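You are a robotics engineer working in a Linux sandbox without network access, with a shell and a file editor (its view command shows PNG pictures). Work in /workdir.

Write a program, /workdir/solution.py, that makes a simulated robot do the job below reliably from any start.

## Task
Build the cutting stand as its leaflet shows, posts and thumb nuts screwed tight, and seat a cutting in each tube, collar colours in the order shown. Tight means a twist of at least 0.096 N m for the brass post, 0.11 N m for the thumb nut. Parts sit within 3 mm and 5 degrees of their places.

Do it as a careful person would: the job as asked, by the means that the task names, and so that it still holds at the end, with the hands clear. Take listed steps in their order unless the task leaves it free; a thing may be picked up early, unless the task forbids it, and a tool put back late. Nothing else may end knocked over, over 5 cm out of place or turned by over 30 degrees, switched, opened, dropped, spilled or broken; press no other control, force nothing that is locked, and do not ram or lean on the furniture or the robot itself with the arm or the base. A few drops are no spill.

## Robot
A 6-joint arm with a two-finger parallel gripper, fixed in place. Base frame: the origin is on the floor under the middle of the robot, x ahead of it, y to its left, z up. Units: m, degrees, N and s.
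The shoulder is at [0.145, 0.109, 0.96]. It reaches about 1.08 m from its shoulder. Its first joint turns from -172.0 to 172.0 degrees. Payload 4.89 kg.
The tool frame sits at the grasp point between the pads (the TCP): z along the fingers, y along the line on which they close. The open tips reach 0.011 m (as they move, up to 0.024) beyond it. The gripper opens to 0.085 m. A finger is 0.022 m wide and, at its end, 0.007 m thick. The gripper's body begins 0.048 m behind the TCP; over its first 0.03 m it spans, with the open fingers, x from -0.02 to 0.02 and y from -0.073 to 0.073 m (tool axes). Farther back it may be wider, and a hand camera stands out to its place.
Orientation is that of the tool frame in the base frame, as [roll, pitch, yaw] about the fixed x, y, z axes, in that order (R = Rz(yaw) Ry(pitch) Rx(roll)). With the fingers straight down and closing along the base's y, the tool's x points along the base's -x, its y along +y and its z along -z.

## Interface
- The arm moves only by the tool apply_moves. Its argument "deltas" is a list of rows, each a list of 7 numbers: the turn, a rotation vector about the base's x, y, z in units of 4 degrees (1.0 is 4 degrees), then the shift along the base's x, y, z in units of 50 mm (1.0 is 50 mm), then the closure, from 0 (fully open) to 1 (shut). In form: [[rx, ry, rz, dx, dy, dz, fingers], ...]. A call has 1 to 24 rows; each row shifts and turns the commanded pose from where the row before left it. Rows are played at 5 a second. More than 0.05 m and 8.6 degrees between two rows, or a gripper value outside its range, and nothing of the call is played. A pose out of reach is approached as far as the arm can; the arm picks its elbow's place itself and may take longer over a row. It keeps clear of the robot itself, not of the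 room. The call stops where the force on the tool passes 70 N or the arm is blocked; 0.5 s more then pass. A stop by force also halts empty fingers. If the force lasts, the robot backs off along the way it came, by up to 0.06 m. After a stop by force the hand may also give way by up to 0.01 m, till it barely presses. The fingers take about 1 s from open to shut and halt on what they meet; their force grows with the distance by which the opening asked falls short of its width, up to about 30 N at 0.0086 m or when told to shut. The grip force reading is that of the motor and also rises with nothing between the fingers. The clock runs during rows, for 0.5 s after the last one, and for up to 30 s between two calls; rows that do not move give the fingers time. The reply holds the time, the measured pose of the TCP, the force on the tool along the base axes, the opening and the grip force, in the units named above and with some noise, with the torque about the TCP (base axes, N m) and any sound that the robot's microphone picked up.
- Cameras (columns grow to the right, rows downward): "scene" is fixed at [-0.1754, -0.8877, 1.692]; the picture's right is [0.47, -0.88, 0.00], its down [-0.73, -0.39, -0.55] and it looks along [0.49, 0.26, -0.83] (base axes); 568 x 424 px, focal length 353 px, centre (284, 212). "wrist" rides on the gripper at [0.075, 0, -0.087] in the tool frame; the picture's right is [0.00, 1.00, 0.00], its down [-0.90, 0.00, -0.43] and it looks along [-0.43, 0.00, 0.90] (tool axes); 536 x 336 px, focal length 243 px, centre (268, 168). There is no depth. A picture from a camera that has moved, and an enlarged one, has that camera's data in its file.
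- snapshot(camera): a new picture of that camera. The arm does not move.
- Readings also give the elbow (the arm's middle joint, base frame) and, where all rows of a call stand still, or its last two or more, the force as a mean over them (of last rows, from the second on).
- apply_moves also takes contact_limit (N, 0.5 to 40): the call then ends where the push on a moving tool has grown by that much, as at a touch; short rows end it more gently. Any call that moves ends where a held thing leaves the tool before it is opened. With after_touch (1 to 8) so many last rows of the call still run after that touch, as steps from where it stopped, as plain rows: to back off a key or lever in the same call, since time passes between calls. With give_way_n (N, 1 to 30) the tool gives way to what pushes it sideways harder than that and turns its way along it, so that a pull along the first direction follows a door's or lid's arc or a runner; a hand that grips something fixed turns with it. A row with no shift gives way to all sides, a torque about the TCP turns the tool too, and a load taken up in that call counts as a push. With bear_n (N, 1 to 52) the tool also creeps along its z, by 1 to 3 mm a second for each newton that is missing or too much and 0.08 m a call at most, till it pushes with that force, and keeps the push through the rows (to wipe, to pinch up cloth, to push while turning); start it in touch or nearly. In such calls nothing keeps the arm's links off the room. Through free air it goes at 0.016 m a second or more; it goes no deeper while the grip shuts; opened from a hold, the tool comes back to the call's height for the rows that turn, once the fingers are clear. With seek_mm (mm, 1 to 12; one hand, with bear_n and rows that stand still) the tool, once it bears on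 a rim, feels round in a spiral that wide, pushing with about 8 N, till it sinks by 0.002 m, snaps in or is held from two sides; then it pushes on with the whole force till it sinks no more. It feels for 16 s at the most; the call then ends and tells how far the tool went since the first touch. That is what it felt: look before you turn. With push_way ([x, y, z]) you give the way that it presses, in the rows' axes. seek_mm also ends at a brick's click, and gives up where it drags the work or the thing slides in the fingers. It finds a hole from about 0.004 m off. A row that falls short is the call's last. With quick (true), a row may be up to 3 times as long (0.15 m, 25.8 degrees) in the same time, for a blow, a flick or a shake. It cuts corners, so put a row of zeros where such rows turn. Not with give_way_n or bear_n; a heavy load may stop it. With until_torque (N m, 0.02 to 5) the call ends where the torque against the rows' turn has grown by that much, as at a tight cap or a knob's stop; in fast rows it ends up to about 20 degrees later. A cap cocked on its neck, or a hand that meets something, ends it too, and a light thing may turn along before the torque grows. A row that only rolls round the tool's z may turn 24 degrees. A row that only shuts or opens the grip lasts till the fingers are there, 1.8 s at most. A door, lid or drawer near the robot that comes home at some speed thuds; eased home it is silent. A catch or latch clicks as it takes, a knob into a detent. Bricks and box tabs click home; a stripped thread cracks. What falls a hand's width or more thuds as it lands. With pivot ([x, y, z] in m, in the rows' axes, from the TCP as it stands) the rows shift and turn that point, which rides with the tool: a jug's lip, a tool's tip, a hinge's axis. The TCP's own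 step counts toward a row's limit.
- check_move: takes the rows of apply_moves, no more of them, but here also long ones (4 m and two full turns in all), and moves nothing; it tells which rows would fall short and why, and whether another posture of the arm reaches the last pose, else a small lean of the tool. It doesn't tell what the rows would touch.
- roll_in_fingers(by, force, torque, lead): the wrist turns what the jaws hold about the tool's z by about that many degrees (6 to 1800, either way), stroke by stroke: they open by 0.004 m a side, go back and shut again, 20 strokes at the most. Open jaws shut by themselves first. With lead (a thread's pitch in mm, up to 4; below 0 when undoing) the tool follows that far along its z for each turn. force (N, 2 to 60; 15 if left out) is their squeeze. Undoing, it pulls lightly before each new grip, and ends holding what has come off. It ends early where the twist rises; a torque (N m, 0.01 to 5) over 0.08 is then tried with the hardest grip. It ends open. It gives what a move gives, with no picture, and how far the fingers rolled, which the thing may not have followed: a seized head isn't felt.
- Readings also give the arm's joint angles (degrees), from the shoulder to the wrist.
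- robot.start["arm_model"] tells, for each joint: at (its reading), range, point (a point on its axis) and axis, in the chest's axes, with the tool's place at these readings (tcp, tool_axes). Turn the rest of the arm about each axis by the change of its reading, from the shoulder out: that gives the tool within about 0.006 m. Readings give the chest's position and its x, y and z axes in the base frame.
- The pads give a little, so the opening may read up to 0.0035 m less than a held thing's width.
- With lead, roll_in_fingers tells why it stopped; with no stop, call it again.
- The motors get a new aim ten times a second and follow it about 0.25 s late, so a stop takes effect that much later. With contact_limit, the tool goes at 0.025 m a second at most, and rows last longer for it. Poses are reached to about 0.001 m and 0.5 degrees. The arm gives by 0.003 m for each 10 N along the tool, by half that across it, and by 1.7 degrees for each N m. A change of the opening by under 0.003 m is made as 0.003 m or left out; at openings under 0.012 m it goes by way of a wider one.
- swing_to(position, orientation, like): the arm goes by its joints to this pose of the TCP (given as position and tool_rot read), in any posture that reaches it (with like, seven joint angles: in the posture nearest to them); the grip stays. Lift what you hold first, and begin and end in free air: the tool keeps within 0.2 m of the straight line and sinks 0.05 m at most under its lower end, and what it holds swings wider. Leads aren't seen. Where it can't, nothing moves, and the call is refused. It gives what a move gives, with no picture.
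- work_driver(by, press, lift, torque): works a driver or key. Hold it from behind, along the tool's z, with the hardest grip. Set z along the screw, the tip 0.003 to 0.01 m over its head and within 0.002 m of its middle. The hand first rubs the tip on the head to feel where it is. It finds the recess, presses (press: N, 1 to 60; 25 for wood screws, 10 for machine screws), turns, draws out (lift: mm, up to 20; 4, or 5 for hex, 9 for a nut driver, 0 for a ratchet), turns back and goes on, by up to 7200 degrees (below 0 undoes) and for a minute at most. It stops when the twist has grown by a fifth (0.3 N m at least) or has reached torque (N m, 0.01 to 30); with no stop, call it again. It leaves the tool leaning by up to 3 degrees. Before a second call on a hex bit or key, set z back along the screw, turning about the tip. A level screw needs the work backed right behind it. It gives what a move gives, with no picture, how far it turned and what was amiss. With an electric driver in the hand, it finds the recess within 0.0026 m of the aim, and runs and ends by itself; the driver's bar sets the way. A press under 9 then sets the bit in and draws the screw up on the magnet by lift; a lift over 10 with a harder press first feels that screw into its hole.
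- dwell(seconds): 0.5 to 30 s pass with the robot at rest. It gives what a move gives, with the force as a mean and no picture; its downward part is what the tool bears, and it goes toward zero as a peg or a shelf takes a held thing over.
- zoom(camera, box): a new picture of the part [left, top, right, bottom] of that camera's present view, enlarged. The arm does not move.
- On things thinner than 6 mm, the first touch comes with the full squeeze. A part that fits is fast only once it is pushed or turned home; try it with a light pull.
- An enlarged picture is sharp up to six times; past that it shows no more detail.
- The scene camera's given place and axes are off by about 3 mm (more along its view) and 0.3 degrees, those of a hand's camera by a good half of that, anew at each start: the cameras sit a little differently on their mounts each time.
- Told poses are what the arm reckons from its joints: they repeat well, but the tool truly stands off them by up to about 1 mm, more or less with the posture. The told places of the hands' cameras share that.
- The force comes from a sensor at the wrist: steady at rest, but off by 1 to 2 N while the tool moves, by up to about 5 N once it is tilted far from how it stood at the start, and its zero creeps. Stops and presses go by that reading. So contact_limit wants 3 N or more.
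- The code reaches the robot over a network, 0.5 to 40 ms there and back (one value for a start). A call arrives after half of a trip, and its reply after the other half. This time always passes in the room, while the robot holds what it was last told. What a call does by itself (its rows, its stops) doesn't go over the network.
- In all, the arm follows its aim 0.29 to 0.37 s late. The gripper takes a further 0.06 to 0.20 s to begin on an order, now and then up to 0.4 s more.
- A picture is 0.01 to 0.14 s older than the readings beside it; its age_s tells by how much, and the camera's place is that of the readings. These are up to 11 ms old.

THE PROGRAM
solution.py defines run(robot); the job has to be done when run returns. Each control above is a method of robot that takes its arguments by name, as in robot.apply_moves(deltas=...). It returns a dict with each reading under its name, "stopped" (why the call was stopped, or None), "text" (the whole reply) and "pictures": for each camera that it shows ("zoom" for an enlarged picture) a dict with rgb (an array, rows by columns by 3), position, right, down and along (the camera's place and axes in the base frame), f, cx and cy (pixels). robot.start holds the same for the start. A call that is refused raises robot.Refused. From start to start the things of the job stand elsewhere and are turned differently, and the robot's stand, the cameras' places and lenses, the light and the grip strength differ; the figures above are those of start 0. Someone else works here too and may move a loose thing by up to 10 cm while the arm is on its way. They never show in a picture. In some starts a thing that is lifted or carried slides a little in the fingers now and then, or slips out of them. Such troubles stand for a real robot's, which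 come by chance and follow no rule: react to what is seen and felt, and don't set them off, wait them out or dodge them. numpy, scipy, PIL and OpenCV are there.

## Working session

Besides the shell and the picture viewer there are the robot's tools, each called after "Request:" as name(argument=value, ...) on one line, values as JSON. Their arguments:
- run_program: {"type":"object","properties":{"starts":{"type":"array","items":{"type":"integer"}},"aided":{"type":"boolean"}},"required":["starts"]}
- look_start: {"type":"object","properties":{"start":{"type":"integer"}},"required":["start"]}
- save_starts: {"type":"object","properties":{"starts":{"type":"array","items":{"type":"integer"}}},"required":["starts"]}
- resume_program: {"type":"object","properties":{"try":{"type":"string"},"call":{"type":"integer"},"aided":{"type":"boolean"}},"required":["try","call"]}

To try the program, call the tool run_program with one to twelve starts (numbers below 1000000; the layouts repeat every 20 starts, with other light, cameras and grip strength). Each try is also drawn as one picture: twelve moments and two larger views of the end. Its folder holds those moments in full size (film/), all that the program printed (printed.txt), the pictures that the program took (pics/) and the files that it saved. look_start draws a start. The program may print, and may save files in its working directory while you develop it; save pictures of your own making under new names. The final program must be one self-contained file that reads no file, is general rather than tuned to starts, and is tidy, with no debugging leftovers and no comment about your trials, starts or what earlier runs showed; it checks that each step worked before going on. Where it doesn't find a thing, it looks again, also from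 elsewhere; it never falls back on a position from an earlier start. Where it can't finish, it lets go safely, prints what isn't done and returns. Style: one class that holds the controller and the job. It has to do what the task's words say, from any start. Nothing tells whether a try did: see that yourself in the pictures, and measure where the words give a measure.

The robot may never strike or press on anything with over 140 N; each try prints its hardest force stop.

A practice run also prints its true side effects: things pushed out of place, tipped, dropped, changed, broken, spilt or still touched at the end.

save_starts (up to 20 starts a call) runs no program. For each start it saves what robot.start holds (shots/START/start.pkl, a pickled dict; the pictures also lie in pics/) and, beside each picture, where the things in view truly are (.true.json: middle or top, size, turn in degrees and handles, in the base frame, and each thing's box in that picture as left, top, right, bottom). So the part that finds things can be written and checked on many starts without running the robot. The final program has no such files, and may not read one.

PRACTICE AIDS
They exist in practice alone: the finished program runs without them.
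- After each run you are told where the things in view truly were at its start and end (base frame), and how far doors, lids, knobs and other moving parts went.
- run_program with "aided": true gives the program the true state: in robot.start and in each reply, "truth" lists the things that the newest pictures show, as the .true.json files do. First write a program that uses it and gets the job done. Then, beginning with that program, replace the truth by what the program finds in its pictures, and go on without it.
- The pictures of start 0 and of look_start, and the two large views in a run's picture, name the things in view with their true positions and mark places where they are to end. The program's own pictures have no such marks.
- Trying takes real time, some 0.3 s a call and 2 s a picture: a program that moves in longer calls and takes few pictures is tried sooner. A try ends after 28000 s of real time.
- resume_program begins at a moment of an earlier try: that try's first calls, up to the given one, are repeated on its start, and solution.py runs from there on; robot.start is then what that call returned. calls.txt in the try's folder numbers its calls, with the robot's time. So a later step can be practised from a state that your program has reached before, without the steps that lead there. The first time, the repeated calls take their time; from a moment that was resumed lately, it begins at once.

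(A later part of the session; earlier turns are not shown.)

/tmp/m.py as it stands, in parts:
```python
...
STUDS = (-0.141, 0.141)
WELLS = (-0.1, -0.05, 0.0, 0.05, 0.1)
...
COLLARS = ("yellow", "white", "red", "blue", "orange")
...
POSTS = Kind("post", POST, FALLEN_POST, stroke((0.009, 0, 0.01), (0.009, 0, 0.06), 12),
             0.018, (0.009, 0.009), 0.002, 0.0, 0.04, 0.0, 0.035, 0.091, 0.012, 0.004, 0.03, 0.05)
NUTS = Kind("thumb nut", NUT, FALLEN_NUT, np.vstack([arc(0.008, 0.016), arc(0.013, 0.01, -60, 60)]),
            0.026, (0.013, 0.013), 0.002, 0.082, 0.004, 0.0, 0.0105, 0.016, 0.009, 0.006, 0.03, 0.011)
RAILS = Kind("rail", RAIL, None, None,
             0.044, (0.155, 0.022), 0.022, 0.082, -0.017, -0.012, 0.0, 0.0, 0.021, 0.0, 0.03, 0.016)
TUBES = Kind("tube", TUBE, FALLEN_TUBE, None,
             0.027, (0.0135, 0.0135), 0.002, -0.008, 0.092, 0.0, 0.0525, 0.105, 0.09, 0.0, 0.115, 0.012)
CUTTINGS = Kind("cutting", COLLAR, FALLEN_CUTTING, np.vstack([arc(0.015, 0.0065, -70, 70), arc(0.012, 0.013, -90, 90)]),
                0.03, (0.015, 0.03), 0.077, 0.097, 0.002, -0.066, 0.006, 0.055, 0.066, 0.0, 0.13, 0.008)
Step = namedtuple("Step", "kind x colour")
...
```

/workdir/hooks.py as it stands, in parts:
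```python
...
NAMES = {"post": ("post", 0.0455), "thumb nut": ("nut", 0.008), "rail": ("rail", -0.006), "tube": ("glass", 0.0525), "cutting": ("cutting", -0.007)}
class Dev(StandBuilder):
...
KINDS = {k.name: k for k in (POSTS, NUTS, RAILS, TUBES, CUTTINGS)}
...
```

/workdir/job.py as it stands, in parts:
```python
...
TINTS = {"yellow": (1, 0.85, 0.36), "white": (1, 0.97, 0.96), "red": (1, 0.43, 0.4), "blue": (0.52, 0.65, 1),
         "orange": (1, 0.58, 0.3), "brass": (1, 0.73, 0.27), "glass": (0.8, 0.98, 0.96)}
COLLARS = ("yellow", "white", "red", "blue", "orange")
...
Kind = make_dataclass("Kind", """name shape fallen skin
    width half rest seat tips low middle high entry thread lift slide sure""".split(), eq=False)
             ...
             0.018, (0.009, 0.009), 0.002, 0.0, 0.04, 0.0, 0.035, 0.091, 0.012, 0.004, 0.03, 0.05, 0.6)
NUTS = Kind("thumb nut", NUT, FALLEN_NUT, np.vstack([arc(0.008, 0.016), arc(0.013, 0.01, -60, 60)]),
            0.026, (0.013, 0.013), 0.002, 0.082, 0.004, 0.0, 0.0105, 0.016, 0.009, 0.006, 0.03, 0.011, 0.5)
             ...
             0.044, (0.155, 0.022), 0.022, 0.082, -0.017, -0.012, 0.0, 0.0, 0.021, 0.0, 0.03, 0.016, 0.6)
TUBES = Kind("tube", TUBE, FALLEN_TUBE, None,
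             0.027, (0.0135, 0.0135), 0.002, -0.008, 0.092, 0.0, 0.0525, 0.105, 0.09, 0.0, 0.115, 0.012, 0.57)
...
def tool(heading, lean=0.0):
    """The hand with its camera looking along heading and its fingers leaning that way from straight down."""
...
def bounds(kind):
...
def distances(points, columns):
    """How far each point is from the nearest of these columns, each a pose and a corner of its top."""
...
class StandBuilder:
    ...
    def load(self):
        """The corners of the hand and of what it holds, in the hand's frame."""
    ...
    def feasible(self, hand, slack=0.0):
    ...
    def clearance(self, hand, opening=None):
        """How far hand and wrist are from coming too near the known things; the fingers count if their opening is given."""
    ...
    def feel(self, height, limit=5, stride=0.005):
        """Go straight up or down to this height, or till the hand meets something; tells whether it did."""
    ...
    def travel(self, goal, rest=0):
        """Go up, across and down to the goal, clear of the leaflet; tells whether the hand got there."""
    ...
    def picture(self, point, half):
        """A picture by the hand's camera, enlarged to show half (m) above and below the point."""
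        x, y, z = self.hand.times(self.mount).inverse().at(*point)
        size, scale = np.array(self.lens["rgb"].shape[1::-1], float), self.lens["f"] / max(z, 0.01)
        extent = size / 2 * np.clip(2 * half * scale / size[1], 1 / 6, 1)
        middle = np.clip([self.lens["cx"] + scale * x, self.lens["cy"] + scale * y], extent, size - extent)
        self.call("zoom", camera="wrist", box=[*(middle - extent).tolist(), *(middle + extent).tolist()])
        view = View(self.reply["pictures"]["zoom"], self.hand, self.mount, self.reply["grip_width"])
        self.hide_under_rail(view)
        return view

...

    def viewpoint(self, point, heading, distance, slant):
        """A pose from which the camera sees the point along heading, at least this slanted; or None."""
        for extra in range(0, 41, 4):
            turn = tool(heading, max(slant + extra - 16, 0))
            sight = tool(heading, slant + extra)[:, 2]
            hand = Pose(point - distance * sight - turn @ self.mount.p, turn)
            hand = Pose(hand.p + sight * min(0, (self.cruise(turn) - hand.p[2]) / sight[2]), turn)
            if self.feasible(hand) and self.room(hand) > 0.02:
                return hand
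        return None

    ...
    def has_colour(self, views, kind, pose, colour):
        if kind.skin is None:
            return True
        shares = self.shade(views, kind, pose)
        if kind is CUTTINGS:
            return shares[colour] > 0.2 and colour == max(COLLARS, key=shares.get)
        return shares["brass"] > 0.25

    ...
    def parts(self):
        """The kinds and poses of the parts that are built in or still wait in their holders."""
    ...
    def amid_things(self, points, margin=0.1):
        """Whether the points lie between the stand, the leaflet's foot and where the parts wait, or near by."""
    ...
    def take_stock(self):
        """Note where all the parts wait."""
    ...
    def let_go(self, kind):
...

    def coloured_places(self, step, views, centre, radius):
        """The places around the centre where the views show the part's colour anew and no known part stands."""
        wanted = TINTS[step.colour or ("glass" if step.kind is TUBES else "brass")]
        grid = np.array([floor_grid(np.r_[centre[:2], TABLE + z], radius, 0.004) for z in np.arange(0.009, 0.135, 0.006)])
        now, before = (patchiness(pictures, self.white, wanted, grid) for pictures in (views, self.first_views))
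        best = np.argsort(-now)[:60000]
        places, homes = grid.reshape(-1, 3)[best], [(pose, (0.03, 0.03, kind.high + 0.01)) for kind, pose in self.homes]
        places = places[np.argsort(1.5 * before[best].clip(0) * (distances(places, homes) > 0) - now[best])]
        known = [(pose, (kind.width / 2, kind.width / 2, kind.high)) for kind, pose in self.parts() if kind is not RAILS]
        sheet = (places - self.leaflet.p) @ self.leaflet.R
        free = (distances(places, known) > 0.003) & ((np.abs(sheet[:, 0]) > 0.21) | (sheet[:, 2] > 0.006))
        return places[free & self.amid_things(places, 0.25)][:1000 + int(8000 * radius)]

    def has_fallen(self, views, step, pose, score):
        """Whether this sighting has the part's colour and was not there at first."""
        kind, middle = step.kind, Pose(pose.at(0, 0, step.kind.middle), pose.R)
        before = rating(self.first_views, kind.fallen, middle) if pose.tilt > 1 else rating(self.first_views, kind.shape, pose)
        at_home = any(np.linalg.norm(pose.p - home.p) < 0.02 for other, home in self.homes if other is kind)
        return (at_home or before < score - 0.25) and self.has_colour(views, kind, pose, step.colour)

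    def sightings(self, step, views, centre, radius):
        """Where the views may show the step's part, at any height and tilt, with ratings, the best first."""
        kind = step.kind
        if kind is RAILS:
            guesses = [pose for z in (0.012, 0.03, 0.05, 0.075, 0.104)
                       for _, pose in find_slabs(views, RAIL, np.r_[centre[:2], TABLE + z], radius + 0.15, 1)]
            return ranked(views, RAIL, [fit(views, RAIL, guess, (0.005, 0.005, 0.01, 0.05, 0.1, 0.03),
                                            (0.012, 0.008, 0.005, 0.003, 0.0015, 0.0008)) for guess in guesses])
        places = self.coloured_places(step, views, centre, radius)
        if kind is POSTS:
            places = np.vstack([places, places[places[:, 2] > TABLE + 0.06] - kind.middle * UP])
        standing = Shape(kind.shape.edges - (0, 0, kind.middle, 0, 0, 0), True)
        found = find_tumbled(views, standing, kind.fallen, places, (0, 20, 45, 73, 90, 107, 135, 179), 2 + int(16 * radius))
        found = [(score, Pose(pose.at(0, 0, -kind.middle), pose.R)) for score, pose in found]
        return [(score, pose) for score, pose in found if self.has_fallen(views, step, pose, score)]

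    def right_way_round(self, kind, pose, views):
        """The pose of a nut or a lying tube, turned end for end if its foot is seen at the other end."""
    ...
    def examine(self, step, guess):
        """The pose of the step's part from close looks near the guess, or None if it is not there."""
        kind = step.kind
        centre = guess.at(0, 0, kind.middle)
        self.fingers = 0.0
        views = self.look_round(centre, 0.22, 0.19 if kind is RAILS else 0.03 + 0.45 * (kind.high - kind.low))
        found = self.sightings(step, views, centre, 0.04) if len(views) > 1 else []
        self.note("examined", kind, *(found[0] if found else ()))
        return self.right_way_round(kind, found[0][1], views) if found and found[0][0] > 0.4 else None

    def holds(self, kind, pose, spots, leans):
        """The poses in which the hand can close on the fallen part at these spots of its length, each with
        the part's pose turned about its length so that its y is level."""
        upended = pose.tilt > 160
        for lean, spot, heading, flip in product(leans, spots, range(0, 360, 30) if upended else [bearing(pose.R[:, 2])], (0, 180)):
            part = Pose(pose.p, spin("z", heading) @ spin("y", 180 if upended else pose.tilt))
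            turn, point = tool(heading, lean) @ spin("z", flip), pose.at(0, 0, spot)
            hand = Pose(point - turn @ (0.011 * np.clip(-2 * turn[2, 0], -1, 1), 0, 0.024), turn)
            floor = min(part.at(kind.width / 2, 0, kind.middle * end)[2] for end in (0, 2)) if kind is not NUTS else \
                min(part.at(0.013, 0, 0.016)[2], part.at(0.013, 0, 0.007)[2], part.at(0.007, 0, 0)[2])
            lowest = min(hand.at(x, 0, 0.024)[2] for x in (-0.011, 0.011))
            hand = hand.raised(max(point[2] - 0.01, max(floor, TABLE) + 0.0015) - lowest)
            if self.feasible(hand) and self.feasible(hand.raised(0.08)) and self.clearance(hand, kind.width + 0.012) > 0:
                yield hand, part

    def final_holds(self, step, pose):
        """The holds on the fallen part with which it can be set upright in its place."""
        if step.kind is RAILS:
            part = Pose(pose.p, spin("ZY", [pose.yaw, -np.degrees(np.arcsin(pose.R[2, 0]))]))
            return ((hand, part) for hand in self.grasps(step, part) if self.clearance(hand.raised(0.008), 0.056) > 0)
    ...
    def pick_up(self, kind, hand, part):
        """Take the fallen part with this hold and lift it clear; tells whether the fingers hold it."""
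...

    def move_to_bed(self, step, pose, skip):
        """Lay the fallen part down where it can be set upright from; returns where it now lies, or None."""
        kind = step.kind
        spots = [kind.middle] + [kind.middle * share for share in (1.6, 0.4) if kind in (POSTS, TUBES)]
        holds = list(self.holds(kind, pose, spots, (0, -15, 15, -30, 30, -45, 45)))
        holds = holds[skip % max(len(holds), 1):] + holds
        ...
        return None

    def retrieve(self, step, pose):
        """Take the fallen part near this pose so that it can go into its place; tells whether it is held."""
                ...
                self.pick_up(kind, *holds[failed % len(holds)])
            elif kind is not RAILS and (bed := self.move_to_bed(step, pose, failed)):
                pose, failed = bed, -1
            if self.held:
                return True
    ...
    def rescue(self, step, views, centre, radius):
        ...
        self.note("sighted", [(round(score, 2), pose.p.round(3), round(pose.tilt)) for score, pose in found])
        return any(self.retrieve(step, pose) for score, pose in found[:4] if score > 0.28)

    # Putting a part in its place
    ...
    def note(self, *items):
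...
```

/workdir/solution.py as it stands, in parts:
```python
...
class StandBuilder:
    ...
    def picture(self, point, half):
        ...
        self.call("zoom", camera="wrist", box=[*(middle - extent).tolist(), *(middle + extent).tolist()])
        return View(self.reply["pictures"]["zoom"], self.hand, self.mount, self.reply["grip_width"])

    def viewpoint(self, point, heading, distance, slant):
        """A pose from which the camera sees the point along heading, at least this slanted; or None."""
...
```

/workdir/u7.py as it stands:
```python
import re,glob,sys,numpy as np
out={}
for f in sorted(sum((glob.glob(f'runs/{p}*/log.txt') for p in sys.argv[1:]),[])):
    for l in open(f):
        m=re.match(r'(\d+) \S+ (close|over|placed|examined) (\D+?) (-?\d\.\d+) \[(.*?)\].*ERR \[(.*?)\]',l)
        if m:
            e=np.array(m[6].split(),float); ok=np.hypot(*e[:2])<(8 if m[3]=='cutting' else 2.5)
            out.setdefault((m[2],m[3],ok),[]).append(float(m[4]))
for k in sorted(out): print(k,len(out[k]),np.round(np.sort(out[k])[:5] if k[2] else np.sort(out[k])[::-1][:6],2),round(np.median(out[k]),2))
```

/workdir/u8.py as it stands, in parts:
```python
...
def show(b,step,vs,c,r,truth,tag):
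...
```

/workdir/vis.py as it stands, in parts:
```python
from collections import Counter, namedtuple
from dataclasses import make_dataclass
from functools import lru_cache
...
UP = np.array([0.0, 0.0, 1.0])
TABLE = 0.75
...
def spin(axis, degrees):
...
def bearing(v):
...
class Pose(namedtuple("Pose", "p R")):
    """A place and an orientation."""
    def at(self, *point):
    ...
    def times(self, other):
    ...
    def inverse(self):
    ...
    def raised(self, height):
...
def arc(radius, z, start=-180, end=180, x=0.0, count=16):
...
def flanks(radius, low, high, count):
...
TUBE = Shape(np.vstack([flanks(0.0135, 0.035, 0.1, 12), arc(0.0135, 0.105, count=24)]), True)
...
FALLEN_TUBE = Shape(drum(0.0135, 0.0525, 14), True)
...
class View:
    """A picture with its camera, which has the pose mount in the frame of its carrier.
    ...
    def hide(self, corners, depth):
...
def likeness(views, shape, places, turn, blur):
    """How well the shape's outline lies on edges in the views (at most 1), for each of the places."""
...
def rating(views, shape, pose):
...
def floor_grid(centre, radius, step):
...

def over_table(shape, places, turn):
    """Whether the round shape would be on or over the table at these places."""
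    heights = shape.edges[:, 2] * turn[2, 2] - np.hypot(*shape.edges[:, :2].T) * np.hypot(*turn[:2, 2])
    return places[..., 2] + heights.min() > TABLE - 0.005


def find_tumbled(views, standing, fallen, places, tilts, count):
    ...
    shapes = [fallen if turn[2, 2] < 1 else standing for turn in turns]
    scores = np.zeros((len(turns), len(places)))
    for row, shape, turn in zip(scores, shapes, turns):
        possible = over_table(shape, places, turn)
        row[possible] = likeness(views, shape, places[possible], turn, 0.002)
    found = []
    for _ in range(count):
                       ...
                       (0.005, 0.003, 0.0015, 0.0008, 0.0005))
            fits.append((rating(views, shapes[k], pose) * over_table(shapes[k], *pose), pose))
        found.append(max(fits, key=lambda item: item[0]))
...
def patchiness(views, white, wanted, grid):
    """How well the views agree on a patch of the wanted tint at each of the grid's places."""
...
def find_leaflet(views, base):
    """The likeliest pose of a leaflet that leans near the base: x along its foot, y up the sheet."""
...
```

```bash
cd /workdir && python3 - <<'EOF'
s=open('vis.py').read()
def rep(a,b):
    global s
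    assert s.count(a)>=1,a
    s=s.replace(a,b)
rep('''    scores = np.zeros((len(turns), len(places)))
    for row, shape, turn in zip(scores, shapes, turns):
        possible = over_table(shape, places, turn)
        row[possible] = likeness(views, shape, places[possible], turn, 0.002)
''','''    odds = [0.85 if 0.1 < abs(turn[2, 2]) < 0.99 else 1 for turn in turns]
    scores = np.zeros((len(turns), len(places)))
    for k, turn in enumerate(turns):
        possible = over_table(shapes[k], places, turn)
        scores[k, possible] = odds[k] * likeness(views, shapes[k], places[possible], turn, 0.002)
''')
open('vis.py','w').write(s)
EOF
sed -n 1,30p s6.py | cut -c1-220; grep -h " leaflet \| base \|plate" runs/020_start83/log.txt | cut -c1-200; python3 - <<'EOF'
import pickle
E=pickle.load(open('/workdir/runs/020_start83/views.pkl','rb'));print(E[-1].keys())
EOF
```

```text
from dv import *
import pickle,sys
exec(open('job.py').read())
TINTS['glass']=(0.78,0.98,0.92)
NAMES = {"post": "post", "thumb nut": "nut", "rail": "rail", "tube": "glass", "cutting": "cutting"}
K={'post':(POSTS,FALLEN_POST,0.035),'thumb nut':(NUTS,FALLEN_NUT,0.0105),'tube':(TUBES,FALLEN_TUBE,0.0525),'cutting':(CUTTINGS,FALLEN_CUTTING,0.006)}
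def spots(view,white,colour):
    match=np.linalg.norm(tint(view.light,white)-TINTS[colour],axis=2)<0.19
    size=view.scale(view.hit(view.centre,TABLE*UP))
    share=cv2.GaussianBlur(match.astype(np.float32),(0,0),0.005*size)*view.clear
    step=max(1,int(0.003*size))
    return step*np.argwhere(share[::step,::step]>0.25)[:,::-1].astype(float)
ims=[];out=[]
for s in (83,88,96):
    vs=list(runviews(f'020_start{s}').values()); E=pickle.load(open(f'runs/020_start{s}/views.pkl','rb')); D=pickle.load(open(f'runs/020_start{s}/drops.pkl','rb'))
    for k,d in enumerate(D):
        if d['kind']=='rail': continue
        kind,fallen,mid=K[d['kind']]; V=[vs[i] for i in d['views']]; white=E[-1]['white']
        col=d['colour'] or ('glass' if kind is TUBES else 'brass')
        t0=time.time(); px=coloured_places(V,white,TINTS[col],d['point'],0.25,4000)
        standing=Shape(kind.shape.edges-(0,0,mid,0,0,0),True)
        f=find_tumbled(V,standing,fallen,px,attitudes((0,45,73,90,107,179),15),12)
        T={tuple(t['centre']):t for v in V for t in v.truth if NAMES[d['kind']] in t['name']}
        r=[];seen=[]
        for sc,p in f:
            if any(np.linalg.norm(p.p-q)<0.01 for q in seen): continue
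            seen.append(p.p)
            c=p.at(0,0,{'post':.0105,'thumb nut':-.0025,'tube':0,'cutting':-.013}[d['kind']])
            t=min(T.values(),key=lambda t:np.linalg.norm(c-t['centre'])) if T else dict(centre=c*0,tilt=-1)
            r.append(f"{sc:.2f} e{1000*np.linalg.norm(c-t['centre']):.0f} t{np.degrees(np.arccos(p.R[2,2])):.0f}/{t['tilt']}")
10 12.6 leaflet 0.738 [ 0.4196 -0.7582  0.7527] yaw -135.1 tilt 60.1
23 39.8 base 0.946 [ 0.3323 -0.6049  0.7724] yaw 102.7 tilt 0.0 ERR [0.3 0.1 0.4] tyaw 102.0 ttilt 0 [ 75.1   1.6 -87.9]
25 43.5 base 0.943 [ 0.3323 -0.6049  0.7723] yaw 102.6 tilt 0.0 ERR [0.3 0.1 0.3] tyaw 102.0 ttilt 0 [ 75.3   1.2 -87.9]
27 48.0 plate 0.99785924
dict_keys(['n', 'pic', 'hand', 'w', 'truth', 'mount', 'held', 'base', 'white', 'built'])
```

```bash
cd /workdir && nproc && cat > u10.py <<'EOF'
exec(open('u8.py').read().split("if __name__")[0])
import re,os
def make(f):
    V=load(f); b=Dev.__new__(Dev); b.log=open(os.devnull,'w'); b.n=0; b.reply={'time':0}; b.truth=[]; b.root=np.array([.06,0,.96])
    b.base=Pose(*V.E[V.ns[-1]]['base']); b.white=V.white; b.mount=V.m; b.held=None; b.built=[]; b.stock={}; b.homes=[]; b.surveys=1
    b.survey_views=[V[n] for n in V.ns[:6]]; b.middle=b.base.p*[1,1,0]+TABLE*UP
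    b.leaflet=find_leaflet(b.survey_views[3:],b.base)[1]
    b.steps = [Step(POSTS, x, None) for x in STUDS] + [Step(RAILS, 0.0, None)] + [Step(NUTS, x, None) for x in STUDS] + [Step(TUBES, x, None) for x in WELLS] + [Step(CUTTINGS, x, c) for x, c in zip(WELLS, COLLARS)]
    b.take_stock(); return b,V
if __name__=='__main__':
  for s in sys.argv[1:]:
    f=f'020_start{s}'; b,V=make(f)
    for d in pickle.load(open(f'runs/{f}/drops.pkl','rb')):
        k=KINDS[d['kind']]; vs=[V[V.ns[i]] for i in d['views']]
        T={tuple(t['centre']):t for v in vs for t in v.truth if NAMES[k.name][0] in t['name']}
        b.waiting=[(kk,p) for kk,p in b.homes if kk is not k or any(np.hypot(*(p.p-c)[:2])<.008 and t['tilt']<5 for c,t in T.items())]
        T={c:t for c,t in T.items() if not any(kk is k and np.hypot(*(p.p-c)[:2])<.008 and t['tilt']<5 for kk,p in b.homes)}
        if k is RAILS:
            print(s,'rail',[(round(sc,2),p.p.round(3),round(p.tilt)) for sc,p in b.sightings(Step(k,0,None),vs,d['point'],.25)[:2]],[(c,t['tilt']) for c,t in T.items()]);continue
        show(b,Step(k,0,d['colour']),vs,d['point'],.25,[np.array(c) for c in T],f"{s} T{[(round(c[2],3),t['tilt']) for c,t in T.items()]}")
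EOF
(python3 u10.py 83 > o1.txt 2>&1 & python3 u10.py 88 96 > o2.txt 2>&1; wait); cat o1.txt o2.txt | cut -c1-250
```

```text
2
83 T[(0.758, 180)] thumb nut 7s +0.80/0.05 e3 t145 | +0.76/0.60 e266 t121 | -0.46/0.21 e207 t90 | +0.42/0.07 e213 t90
83 T[(0.759, 90)] post 15s +0.65/0.02 e10 t90 | +0.40/-0.00 e20 t88
83 T[(0.793, 98)] cutting 10s +0.43/0.04 e12 t95 | +0.39/-0.04 e289 t47
83 T[(0.758, 180), (0.761, 45)] thumb nut 8s +0.72/0.04 e2 t0 | +0.50/0.00 e4 t0 | +0.42/-0.01 e53 t90 | +0.37/-0.01 e66 t89 | +0.36/0.04 e22 t90
83 T[(0.759, 90), (0.795, 0)] post 14s +0.70/-0.02 e10 t0 | +0.46/0.01 e11 t94 | +0.29/-0.02 e18 t50
83 T[(0.764, 90)] tube 7s +0.56/0.12 e229 t175 | +0.54/0.13 e250 t134 | +0.46/0.14 e241 t0 | +0.44/0.04 e201 t0 | +0.43/0.05 e200 t0 | -0.21/-0.01 e19 t108
83 T[(0.793, 98), (0.764, 90)] cutting 10s +0.63/0.01 e12 t90
83 T[(0.793, 98), (0.764, 90)] cutting 9s 
83 rail [(0.93, array([ 0.291, -0.638,  0.784]), 8), (0.93, array([ 0.291, -0.638,  0.784]), 8)] [((0.292, -0.638, 0.777), 7)]
88 T[(0.758, 180)] thumb nut 7s +0.80/0.02 e2 t0 | -0.79/0.61 e373 t135 | -0.76/0.55 e372 t141 | -0.42/0.21 e298 t89 | +0.40/0.00 e290 t89
88 T[(0.817, 0)] post 17s +0.78/-0.03 e11 t0 | +0.60/-0.04 e26 t0 | -0.47/0.06 e311 t105 col | +0.43/0.31 e184 t102
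88 T[(0.763, 90)] tube 9s -0.46/0.25 e222 t14 | +0.45/0.05 e6 t90 | +0.41/0.06 e232 t180 | +0.41/-0.02 e229 t0 | +0.33/0.04 e13 t91
88 T[(0.764, 90)] cutting 9s +0.65/0.02 e12 t90 | -0.51/0.44 e346 t0 col | +0.41/0.01 e161 t0 | -0.38/0.15 e146 t0 col
88 T[(0.758, 180)] thumb nut 8s -0.84/0.69 e376 t177 | -0.53/0.45 e466 t141 col | -0.36/0.15 e407 t134 col
88 T[(0.817, 0), (0.759, 90)] post 15s +0.79/-0.03 e11 t0 | +0.69/0.01 e12 t90 | +0.46/-0.04 e26 t40 | -0.46/0.27 e285 t105
88 T[(0.763, 90), (0.764, 90)] tube 8s +0.52/0.04 e8 t89 | +0.39/0.07 e5 t91 | +0.38/0.02 e13 t71 | -0.17/0.01 e13 t74
88 T[(0.764, 90)] cutting 9s 
88 T[(0.764, 90)] cutting 9s -0.36/0.01 e311 t63 col
88 rail [(0.86, array([ 0.053, -0.907,  0.793]), 0), (0.86, array([ 0.053, -0.907,  0.793]), 0)] []
96 T[(0.758, 0)] thumb nut 7s -0.87/-0.00 e1 t177 col | +0.84/0.79 e225 t141 | +0.77/0.61 e229 t40
96 T[(0.817, 0)] post 14s +0.82/0.79 e197 t0 | +0.74/-0.01 e9 t0 | -0.53/0.10 e273 t74 col | +0.44/0.04 e234 t0 | -0.42/0.15 e318 t90 col | +0.40/-0.02 e19 t179
96 T[(0.014, 90)] tube 10s +0.59/0.10 e822 t53 | +0.59/0.13 e816 t53 | +0.54/0.06 e843 t45 | +0.48/0.10 e830 t43 | +0.45/0.07 e831 t69
96 T[(0.765, 88)] cutting 8s +0.55/0.02 e11 t89 | -0.43/0.06 e220 t178 col
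96 T[(0.758, 0), (0.763, 90)] thumb nut 6s +0.62/-0.08 e263 t166 | +0.58/-0.15 e278 t173 | +0.55/-0.08 e261 t152 | -0.48/0.18 e303 t125 col | +0.44/0.05 e177 t91 | +0.40/0.13 e4 t116
96 T[(0.767, 109), (0.781, 90)] post 12s +0.65/-0.05 e10 t109 | +0.60/-0.06 e10 t91 | -0.49/0.20 e223 t103 col | -0.45/0.27 e215 t91 | -0.37/0.19 e234 t92 col
96 T[(0.014, 90), (0.763, 90)] tube 8s +0.66/0.09 e4 t90 | +0.65/0.11 e3 t92 | +0.50/0.10 e188 t135 | +0.49/0.18 e188 t131 | +0.46/0.16 e24 t106 | +0.45/0.07 e183 t73
96 T[(0.765, 88), (0.79, 90)] cutting 10s +0.46/-0.04 e12 t89
96 T[(0.765, 88), (0.79, 90)] cutting 9s -0.37/0.35 e263 t0 col
96 rail [(0.89, array([ 0.282, -0.653,  0.762]), 1), (0.56, array([ 0.426, -0.545,  0.772]), 2)] []
```

```bash
cd /workdir && python3 - <<'EOF'
s=open('job.py').read()
def rep(a,b):
    global s
    assert s.count(a)>=1,a
    s=s.replace(a,b)
old=s[s.index("    def coloured_places("):s.index("    def sightings(")]
rep(old,'''    def coloured_places(self, step, views, centre, radius):
        """The places around the centre where the views show the part's colour anew and no known part stands."""
        wanted = TINTS[step.colour or ("glass" if step.kind is TUBES else "brass")]
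        grid = np.array([floor_grid(np.r_[centre[:2], TABLE + z], radius, 0.004) for z in np.arange(0.009, 0.135, 0.006)])
        now, before = (patchiness(pictures, self.white, wanted, grid) for pictures in (views, self.first_views))
        best = np.argsort(-now)[:60000]
        places = grid.reshape(-1, 3)[best]
        places = places[np.argsort(1.5 * before[best].clip(0) * ~self.vacated(places) - now[best])]
        sheet = (places - self.leaflet.p) @ self.leaflet.R
        free = ~self.occupied(places) & ((np.abs(sheet[:, 0]) > 0.21) | (sheet[:, 2] > 0.006))
        return places[free & self.amid_things(places, 0.25)][:1000 + int(8000 * radius)]

    def occupied(self, points):
        return distances(points, [(pose, (kind.width / 2, kind.width / 2, kind.high))
                                  for kind, pose in self.parts() if kind is not RAILS]) < 0.006

    def vacated(self, points):
        return distances(points, [(pose, (0.025, 0.025, kind.high)) for kind, pose in self.homes
                                  if kind is not RAILS and not self.occupied(pose.p[None])]) < 0

    def has_fallen(self, views, step, pose, score):
        """Whether this sighting is no known part, has the part's colour and was not there at first."""
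        kind, middle = step.kind, Pose(pose.at(0, 0, step.kind.middle), pose.R)
        before = rating(self.first_views, *((kind.fallen, middle) if pose.tilt > 1 else (kind.shape, pose)))
        return ((before < score - 0.25 or self.vacated(middle.p[None])) and not self.occupied(middle.p[None])
                and self.has_colour(views, kind, pose, step.colour))

''')
rep("np.vstack([arc(0.008, 0.016), arc(0.013, 0.01, -60, 60)])","np.vstack([arc(0.008, 0.016), arc(0.01, 0.005, count=10), arc(0.013, 0.01, -60, 60, count=10)])")
rep('''        return self.right_way_round(kind, found[0][1], views) if found and found[0][0] > 0.4 else None
''','''        if found and found[0][0] > kind.sure - 0.07 * (kind is TUBES):
            return self.right_way_round(kind, found[0][1], views)
        return None
''')
rep('''        if kind.skin is None:
            return True
        shares''','''        if kind is RAILS or kind is TUBES and pose.tilt < 45:
            return True
        shares''')
rep('''        return shares["brass"] > 0.25''','''        return shares["glass" if kind is TUBES else "brass"] > 0.25''')
rep('''TUBES = Kind("tube", TUBE, FALLEN_TUBE, None,''','''TUBES = Kind("tube", TUBE, FALLEN_TUBE, flanks(0.007, 0.01, 0.095, 8) + (0.0115, 0, 0, 0, 0, 0),''')
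rep('"glass": (0.8, 0.98, 0.96)','"glass": (0.77, 0.98, 0.94)')
rep('''        """The poses in which the hand can close on the fallen part at these spots of its length, each with
        the part's pose turned about its length so that its y is level."""
        upended = pose.tilt > 160
        for lean, spot, heading, flip in product(leans, spots, range(0, 360, 30) if upended else [bearing(pose.R[:, 2])], (0, 180)):
            part = Pose(pose.p, spin("z", heading) @ spin("y", 180 if upended else pose.tilt))
            turn, point = tool(heading, lean) @ spin("z", flip), pose.at(0, 0, spot)
            hand = Pose(point - turn @ (0.011 * np.clip(-2 * turn[2, 0], -1, 1), 0, 0.024), turn)
            floor = min(part.at(kind.width / 2, 0, kind.middle * end)[2] for end in (0, 2)) if kind is not NUTS else \\
                min(part.at(0.013, 0, 0.016)[2], part.at(0.013, 0, 0.007)[2], part.at(0.007, 0, 0)[2])
            lowest = min(hand.at(x, 0, 0.024)[2] for x in (-0.011, 0.011))
            hand = hand.raised(max(point[2] - 0.01, max(floor, TABLE) + 0.0015) - lowest)
            if self.feasible(hand) and self.feasible(hand.raised(0.08)) and self.clearance(hand, kind.width + 0.012) > 0:
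                yield hand, part
''','''        """The poses in which the hand can close on the fallen part at these spots of its length, each with
        the part's pose turned about its length so that its y is the line on which the fingers close."""
        upended, opening = pose.tilt > 160, kind.width + 0.012
        floor = max(lowest(kind.fallen, pose.at(0, 0, kind.middle), pose.R), TABLE)
        banks = (0, 12, -12, 22, -22) if abs(pose.tilt - 90) < 25 and kind is not POSTS else (0,)
        headings = range(0, 360, 30) if upended else [bearing(pose.R[:, 2])]
        for bank, lean, spot, heading, flip in product(banks, leans, spots, headings, (0, 180)):
            level = spin("z", heading) @ spin("y", 180 if upended else pose.tilt)
            part, point = Pose(pose.p, level @ spin("z", bank)), pose.at(0, 0, spot)
            turn = part.R @ level.T @ tool(heading, lean) @ spin("z", flip)
            hand = Pose(point - turn @ (0.011 * np.clip(-2 * turn[2, 0], -1, 1), 0, 0.024), turn)
            tips = min(hand.at(x, y * (opening / 2 + 0.007), 0.024)[2] for x in (-0.011, 0.011) for y in (-1, 1))
            depth = min(tips - floor - 0.0015, 0.01)
            hand = Pose(hand.p + depth * part.R @ level.T @ -UP / np.cos(np.radians(bank)), turn)
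            if (depth > 0.002 and self.feasible(hand) and self.feasible(hand.raised(0.08))
                    and min(self.clearance(hand.raised(z), opening) for z in (0, 0.03, 0.06)) > 0):
                yield hand, part
''')
rep('''            elif kind is not RAILS and (bed := self.move_to_bed(step, pose, failed)):
                pose, failed = bed, -1
            if self.held:''','''            elif kind is RAILS or not (moves := list(islice(self.moves_to_beds(step, pose), 3))):
                break
            elif self.move_to_bed(kind, *moves[failed % len(moves)]):
                pose, failed = moves[failed % len(moves)][2], -1
            if self.held:''')
old=s[s.index("    def move_to_bed("):s.index("    def retrieve(")]
rep(old,'''    def moves_to_beds(self, step, pose):
        """Holds on the fallen part, each with a bed in which it can then be laid."""
        kind = step.kind
        spots = [kind.middle] + [kind.middle * share for share in (1.6, 0.4) if kind in (POSTS, TUBES)]
        holds = list(islice(self.holds(kind, pose, spots, (0, -15, 15, -30, 30, -45, 45)), 60))
        beds = list(islice(self.beds(step), 12 if holds else 0))
        for hand, part in holds:
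            for bed in beds:
                laying = bed.times(part.inverse().times(hand))
                if laying.tilt > 130 and self.feasible(laying) and self.clearance(laying.raised(0.008), kind.width + 0.014) > 0:
                    yield hand, part, bed
                    break

    def move_to_bed(self, kind, hand, part, bed):
        """Take the fallen part with this hold and lay it down in the bed; tells whether that was done."""
        self.note("bed", kind, bed.p, bearing(bed.R[:, 2]), 180 - hand.tilt)
        if not self.pick_up(kind, hand, part):
            return False
        laying = bed.times(self.held[1].inverse())
        self.travel(laying.raised(0.15))
        self.feel(laying.p[2] + 0.01)
        self.feel(laying.p[2] - 0.005, 3, 0.0015)
        self.let_go(kind)
        return True

''')
rep('''        return any(self.retrieve(step, pose) for score, pose in found[:4] if score > 0.28)
''','''        guesses = []
        for score, pose in sorted(found, key=lambda item: -item[0] - 0.15 * self.amid_things(item[1].p)):
            if score > 0.28 and all(np.linalg.norm(pose.at(0, 0, step.kind.middle) - other.at(0, 0, step.kind.middle)) > 0.03
                                    for other in guesses):
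                guesses.append(pose)
        return any(self.retrieve(step, pose) for pose in guesses[:4])
''')
open('job.py','w').write(s)
s=open('vis.py').read()
rep('''def over_table(shape, places, turn):
    """Whether the round shape would be on or over the table at these places."""
    heights = shape.edges[:, 2] * turn[2, 2] - np.hypot(*shape.edges[:, :2].T) * np.hypot(*turn[:2, 2])
    return places[..., 2] + heights.min() > TABLE - 0.005
''','''def lowest(shape, places, turn):
    """The height of a round shape's lowest point, for one or many places."""
    heights = shape.edges[:, 2] * turn[2, 2] - np.hypot(*shape.edges[:, :2].T) * np.hypot(*turn[:2, 2])
    return places[..., 2] + heights.min()
''')
rep("possible = over_table(shapes[k], places, turn)","possible = lowest(shapes[k], places, turn) > TABLE - 0.005")
rep("* over_table(shapes[k], *pose), pose))","* (lowest(shapes[k], *pose) > TABLE - 0.005), pose))")
open('vis.py','w').write(s)
EOF
(python3 u10.py 83 > o1.txt 2>&1; python3 u9.py >> o1.txt 2>&1) & python3 u10.py 88 96 > o2.txt 2>&1; wait; cat o1.txt o2.txt | grep -v rail | cut -c1-200
```

```text
83 T[(0.758, 180)] thumb nut 6s +0.80/0.05 e3 t145 | -0.73/0.39 e261 t57 | -0.44/0.28 e207 t91 | -0.44/0.39 e252 t0 col | -0.42/0.08 e250 t133
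83 T[(0.759, 90)] post 13s +0.65/0.02 e10 t90 | +0.40/-0.00 e20 t88
83 T[(0.793, 98)] cutting 9s +0.43/0.04 e12 t95 | +0.39/-0.04 e289 t47
83 T[(0.758, 180), (0.761, 45)] thumb nut 7s +0.72/0.04 e2 t0 | +0.50/0.00 e4 t0 | +0.42/-0.01 e53 t90 | +0.37/-0.01 e66 t89 | +0.36/0.04 e22 t90
83 T[(0.759, 90), (0.795, 0)] post 14s +0.70/-0.02 e10 t0 | +0.46/0.01 e11 t94 | +0.29/-0.02 e18 t50
83 T[(0.764, 90)] tube 7s +0.55/0.12 e250 t134 | +0.54/0.13 e250 t134 | -0.50/0.18 e204 t13 | +0.46/0.14 e241 t0 | -0.45/0.12 e202 t175 | -0.21/-0.01 e19 t108
83 T[(0.793, 98), (0.764, 90)] cutting 10s +0.63/0.01 e12 t90
83 T[(0.793, 98), (0.764, 90)] cutting 9s 
024_start83 post 20s +0.74/0.01 e1 t0 | +0.74/0.01 e1 t0 | -0.41/0.13 e220 t136 | -0.37/0.19 e260 t90 col
024_start83 post 46s +0.74/0.01 e1 t0 | -0.59/0.41 e430 t97 | +0.58/0.18 e392 t107 | -0.49/0.31 e376 t46 | -0.49/0.31 e376 t46 | -0.44/0.23 e368 t89 | +0.43/0.11 e365 t105 | +0.40/0.10 e420 t45 | +0.4
024_start88 post 22s +0.73/-0.05 e1 t0 | -0.46/0.31 e236 t95 | +0.40/0.12 e219 t109 | -0.40/0.27 e216 t75 col | -0.40/0.42 e186 t92 col | -0.38/0.41 e158 t89 col
024_start88 post 42s +0.56/-0.05 e1 t0 | -0.52/0.43 e342 t92 | -0.51/0.55 e313 t86 | -0.46/0.14 e238 t90 col | -0.45/0.05 e214 t90 col | +0.44/0.11 e223 t86 | +0.43/0.12 e311 t95 | +0.39/0.10 e286 t87
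024_start96 post 18s +0.69/0.00 e11 t91 | +0.57/0.15 e257 t105 | -0.50/0.09 e237 t48 | -0.49/0.26 e366 t90 col | +0.48/0.05 e419 t45 | -0.38/-0.06 e209 t135 col
024_start96 post 44s -0.65/0.43 e454 t92 | -0.63/0.42 e454 t89 | +0.58/-0.01 e10 t88 | -0.51/0.41 e473 t98 | +0.45/0.17 e469 t54 | -0.45/0.03 e38 t132 col | -0.44/0.05 e415 t93 col | -0.39/-0.01 e30 t
024_start96 tube 11s -0.50/0.32 e246 t4 | -0.40/0.17 e16 t81 | +0.36/0.04 e30 t117 | -0.33/0.17 e18 t73
024_start96 tube 26s +0.60/0.05 e92 t0 | +0.51/0.11 e4 t89 | -0.46/0.35 e585 t105 | +0.45/0.13 e65 t135 | -0.41/0.40 e613 t77 | +0.41/0.14 e53 t132 | +0.41/0.14 e53 t132 | +0.39/0.05 e72 t0 | -0.39/0.
88 T[(0.758, 180)] thumb nut 6s +0.80/0.02 e2 t0 | -0.66/0.15 e365 t159 | -0.42/0.21 e298 t89 | +0.40/0.00 e290 t89
88 T[(0.817, 0)] post 15s +0.78/-0.03 e11 t0 | +0.60/-0.04 e26 t0 | -0.47/0.04 e313 t103 col | -0.39/0.40 e192 t85 col
88 T[(0.763, 90)] tube 8s +0.45/0.05 e6 t90 | +0.41/0.06 e232 t179 | +0.41/-0.02 e229 t0 | +0.33/0.04 e13 t91
88 T[(0.764, 90)] cutting 9s +0.65/0.02 e12 t90 | +0.41/0.01 e161 t0 | -0.38/0.15 e146 t0 col
88 T[(0.758, 180)] thumb nut 7s -0.85/0.67 e376 t0 | -0.53/0.45 e466 t141 col | -0.36/0.15 e407 t134 col
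88 T[(0.817, 0), (0.759, 90)] post 15s +0.79/-0.03 e11 t0 | +0.69/0.01 e12 t90 | +0.46/-0.04 e26 t40 | -0.46/0.23 e283 t107 | -0.46/0.24 e286 t105 | +0.41/-0.04 e2 t176
88 T[(0.763, 90), (0.764, 90)] tube 8s +0.52/0.04 e8 t89 | +0.39/0.07 e5 t91 | +0.38/0.02 e13 t71 | -0.17/0.01 e13 t74
88 T[(0.764, 90)] cutting 9s 
88 T[(0.764, 90)] cutting 9s -0.36/0.01 e311 t63 col
96 T[(0.758, 0)] thumb nut 8s +0.90/0.00 e1 t0 | -0.39/0.23 e235 t135 | -0.38/0.26 e77 t24 col | -0.37/0.50 e396 t49 col
96 T[(0.817, 0)] post 15s -0.82/0.79 e197 t0 | +0.74/-0.01 e9 t0 | -0.53/0.10 e273 t74 col | -0.42/0.13 e273 t108 col | -0.42/0.15 e318 t90 col | +0.40/-0.02 e19 t179
96 T[(0.014, 90)] tube 10s +0.59/0.10 e822 t53 | +0.59/0.13 e816 t53 | +0.54/0.06 e843 t45 | +0.48/0.10 e830 t43 | +0.45/0.07 e831 t69
96 T[(0.765, 88)] cutting 9s +0.55/0.02 e11 t89 | -0.43/0.06 e220 t178 col
96 T[(0.758, 0), (0.763, 90)] thumb nut 7s +0.62/-0.08 e263 t166 | +0.58/-0.15 e278 t173 | +0.55/-0.08 e261 t152 | -0.48/0.18 e303 t125 col | -0.44/0.05 e177 t91 | +0.40/0.13 e4 t116
96 T[(0.767, 109), (0.781, 90)] post 13s +0.65/-0.05 e10 t109 | +0.60/-0.06 e10 t91 | -0.49/0.20 e223 t103 col | -0.45/0.27 e215 t91 | -0.41/0.09 e181 t103 col
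96 T[(0.014, 90), (0.763, 90)] tube 9s +0.66/0.09 e4 t90 | +0.65/0.11 e3 t92 | +0.50/0.10 e188 t135 | +0.46/0.11 e185 t134 | +0.46/0.16 e24 t106 | +0.45/0.17 e185 t46
96 T[(0.765, 88), (0.79, 90)] cutting 10s +0.46/-0.04 e12 t89
96 T[(0.765, 88), (0.79, 90)] cutting 10s -0.37/0.35 e263 t0 col
```

```bash
cd /workdir && python3 - <<'EOF'
s=open('job.py').read()
def rep(a,b):
    global s
    assert s.count(a)>=1,a
    s=s.replace(a,b)
old=s[s.index('        view = View(self.reply["pictures"]["zoom"]'):s.index("    def viewpoint(")]
rep(old,'''        return View(self.reply["pictures"]["zoom"], self.hand, self.mount, self.reply["grip_width"])

''')
rep('''        places = self.coloured_places(step, views, centre, radius)
''','''        views = [self.without_parts(view) for view in views]
        places = self.coloured_places(step, views, centre, radius)
''')
rep('''    def coloured_places(self''','''    def without_parts(self, view):
        """A copy of the view that does not show the known parts, nor what lies behind them."""
        view = copy(view)
        for kind, pose in self.parts():
            rim = (np.array(list(product(*zip(*bounds(kind))))) if kind is RAILS else
                   np.vstack([arc(kind.width / 2 + 0.002, z)[:, :3] for z in (0, 2 * kind.middle)]))
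            rim = pose.p + rim @ pose.R.T
            view.hide(rim, view.eye[2] - rim[:, 2].max())
        return view

    def coloured_places(self''')
rep('''        free = ~self.occupied(places) & ((np.abs(sheet[:, 0]) > 0.21) | (sheet[:, 2] > 0.006))
''','''        free = (np.abs(sheet[:, 0]) > 0.21) | (sheet[:, 2] > 0.006)
''')
open('job.py','w').write(s)
s=open('vis.py').read()
rep("from dataclasses","from copy import copy\nfrom dataclasses")
open('vis.py','w').write(s)
EOF
sed -i '/hide_under_rail/d' u9.py; sed -i 's/        if k is RAILS:/        if k not in (TUBES,): continue\n        if k is RAILS:/' u10.py
(python3 u9.py > o1.txt 2>&1) & python3 u10.py 83 88 96 > o2.txt 2>&1; wait; cat o1.txt o2.txt | grep -v rail | cut -c1-160
```

```text
024_start83 post 22s +0.74/0.01 e1 t0 | +0.74/0.01 e1 t0 | -0.65/-0.04 e174 t0 | -0.39/0.05 e232 t44 | -0.37/0.19 e260 t90 col | -0.36/0.17 e333 t49 col
024_start83 post 53s +0.74/0.01 e1 t0 | -0.59/0.41 e430 t97 | +0.58/0.18 e392 t107 | -0.49/0.31 e376 t46 | -0.49/0.31 e376 t46 | -0.47/-0.05 e176 t0 | +0.43/0.1
024_start88 post 23s +0.73/-0.05 e1 t0 | -0.41/0.34 e180 t90 col | -0.40/0.32 e214 t91 col
024_start88 post 46s -0.64/0.03 e308 t0 col | -0.61/0.18 e235 t90 col | +0.56/-0.05 e1 t0 | -0.52/0.43 e342 t92 | -0.51/0.55 e313 t86 | -0.45/0.06 e215 t91 col 
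024_start96 post 19s +0.69/0.00 e11 t91 | +0.41/0.01 e20 t89 | -0.40/0.06 e355 t93 col | -0.39/0.07 e259 t131 col
024_start96 post 51s -0.65/0.43 e454 t92 | -0.63/0.42 e454 t89 | +0.58/-0.01 e10 t88 | -0.54/0.79 e246 t0 | -0.51/0.41 e473 t98 | -0.39/0.18 e386 t91 col | -0.3
024_start96 tube 11s -0.40/0.17 e16 t81 | -0.37/0.15 e142 t126 | +0.36/0.04 e30 t117 | -0.33/0.17 e18 t73
024_start96 tube 25s +0.64/0.05 e92 t0 | +0.51/0.11 e4 t91 | -0.46/0.35 e585 t105 | +0.45/0.13 e65 t135 | -0.44/0.08 e120 t90 col | +0.44/0.14 e53 t132 | -0.41/
83 T[(0.764, 90)] tube 8s +0.43/0.05 e184 t91 | +0.41/0.02 e14 t107 | -0.21/-0.01 e19 t108
88 T[(0.763, 90)] tube 9s +0.45/0.05 e6 t90 | +0.33/0.04 e13 t91
88 T[(0.763, 90), (0.764, 90)] tube 8s +0.52/0.04 e8 t89 | +0.39/0.07 e5 t91 | +0.38/0.02 e13 t71 | -0.17/0.01 e13 t74
96 T[(0.014, 90)] tube 10s +0.59/0.13 e816 t53 | +0.59/0.10 e822 t54 | +0.54/0.06 e843 t45 | +0.48/0.10 e830 t43 | +0.45/0.07 e831 t69
96 T[(0.014, 90), (0.763, 90)] tube 10s +0.66/0.09 e4 t90 | +0.65/0.11 e3 t92 | +0.50/0.10 e188 t135 | +0.49/0.18 e188 t131 | +0.46/0.16 e24 t106 | +0.45/0.07 e
```

```bash
cd /workdir && python3 - <<'EOF'
s=open('job.py').read()
assert "def without_parts" in s
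s=s.replace("before < score - 0.25 or","before < 0.55 * score or")
open('job.py','w').write(s)
EOF
cat vis.py job.py hooks.py > solution.py && python3 -c "import solution; print('ok')" && python3 -m pyflakes solution.py 2>/dev/null | head
```

```text
ok
```

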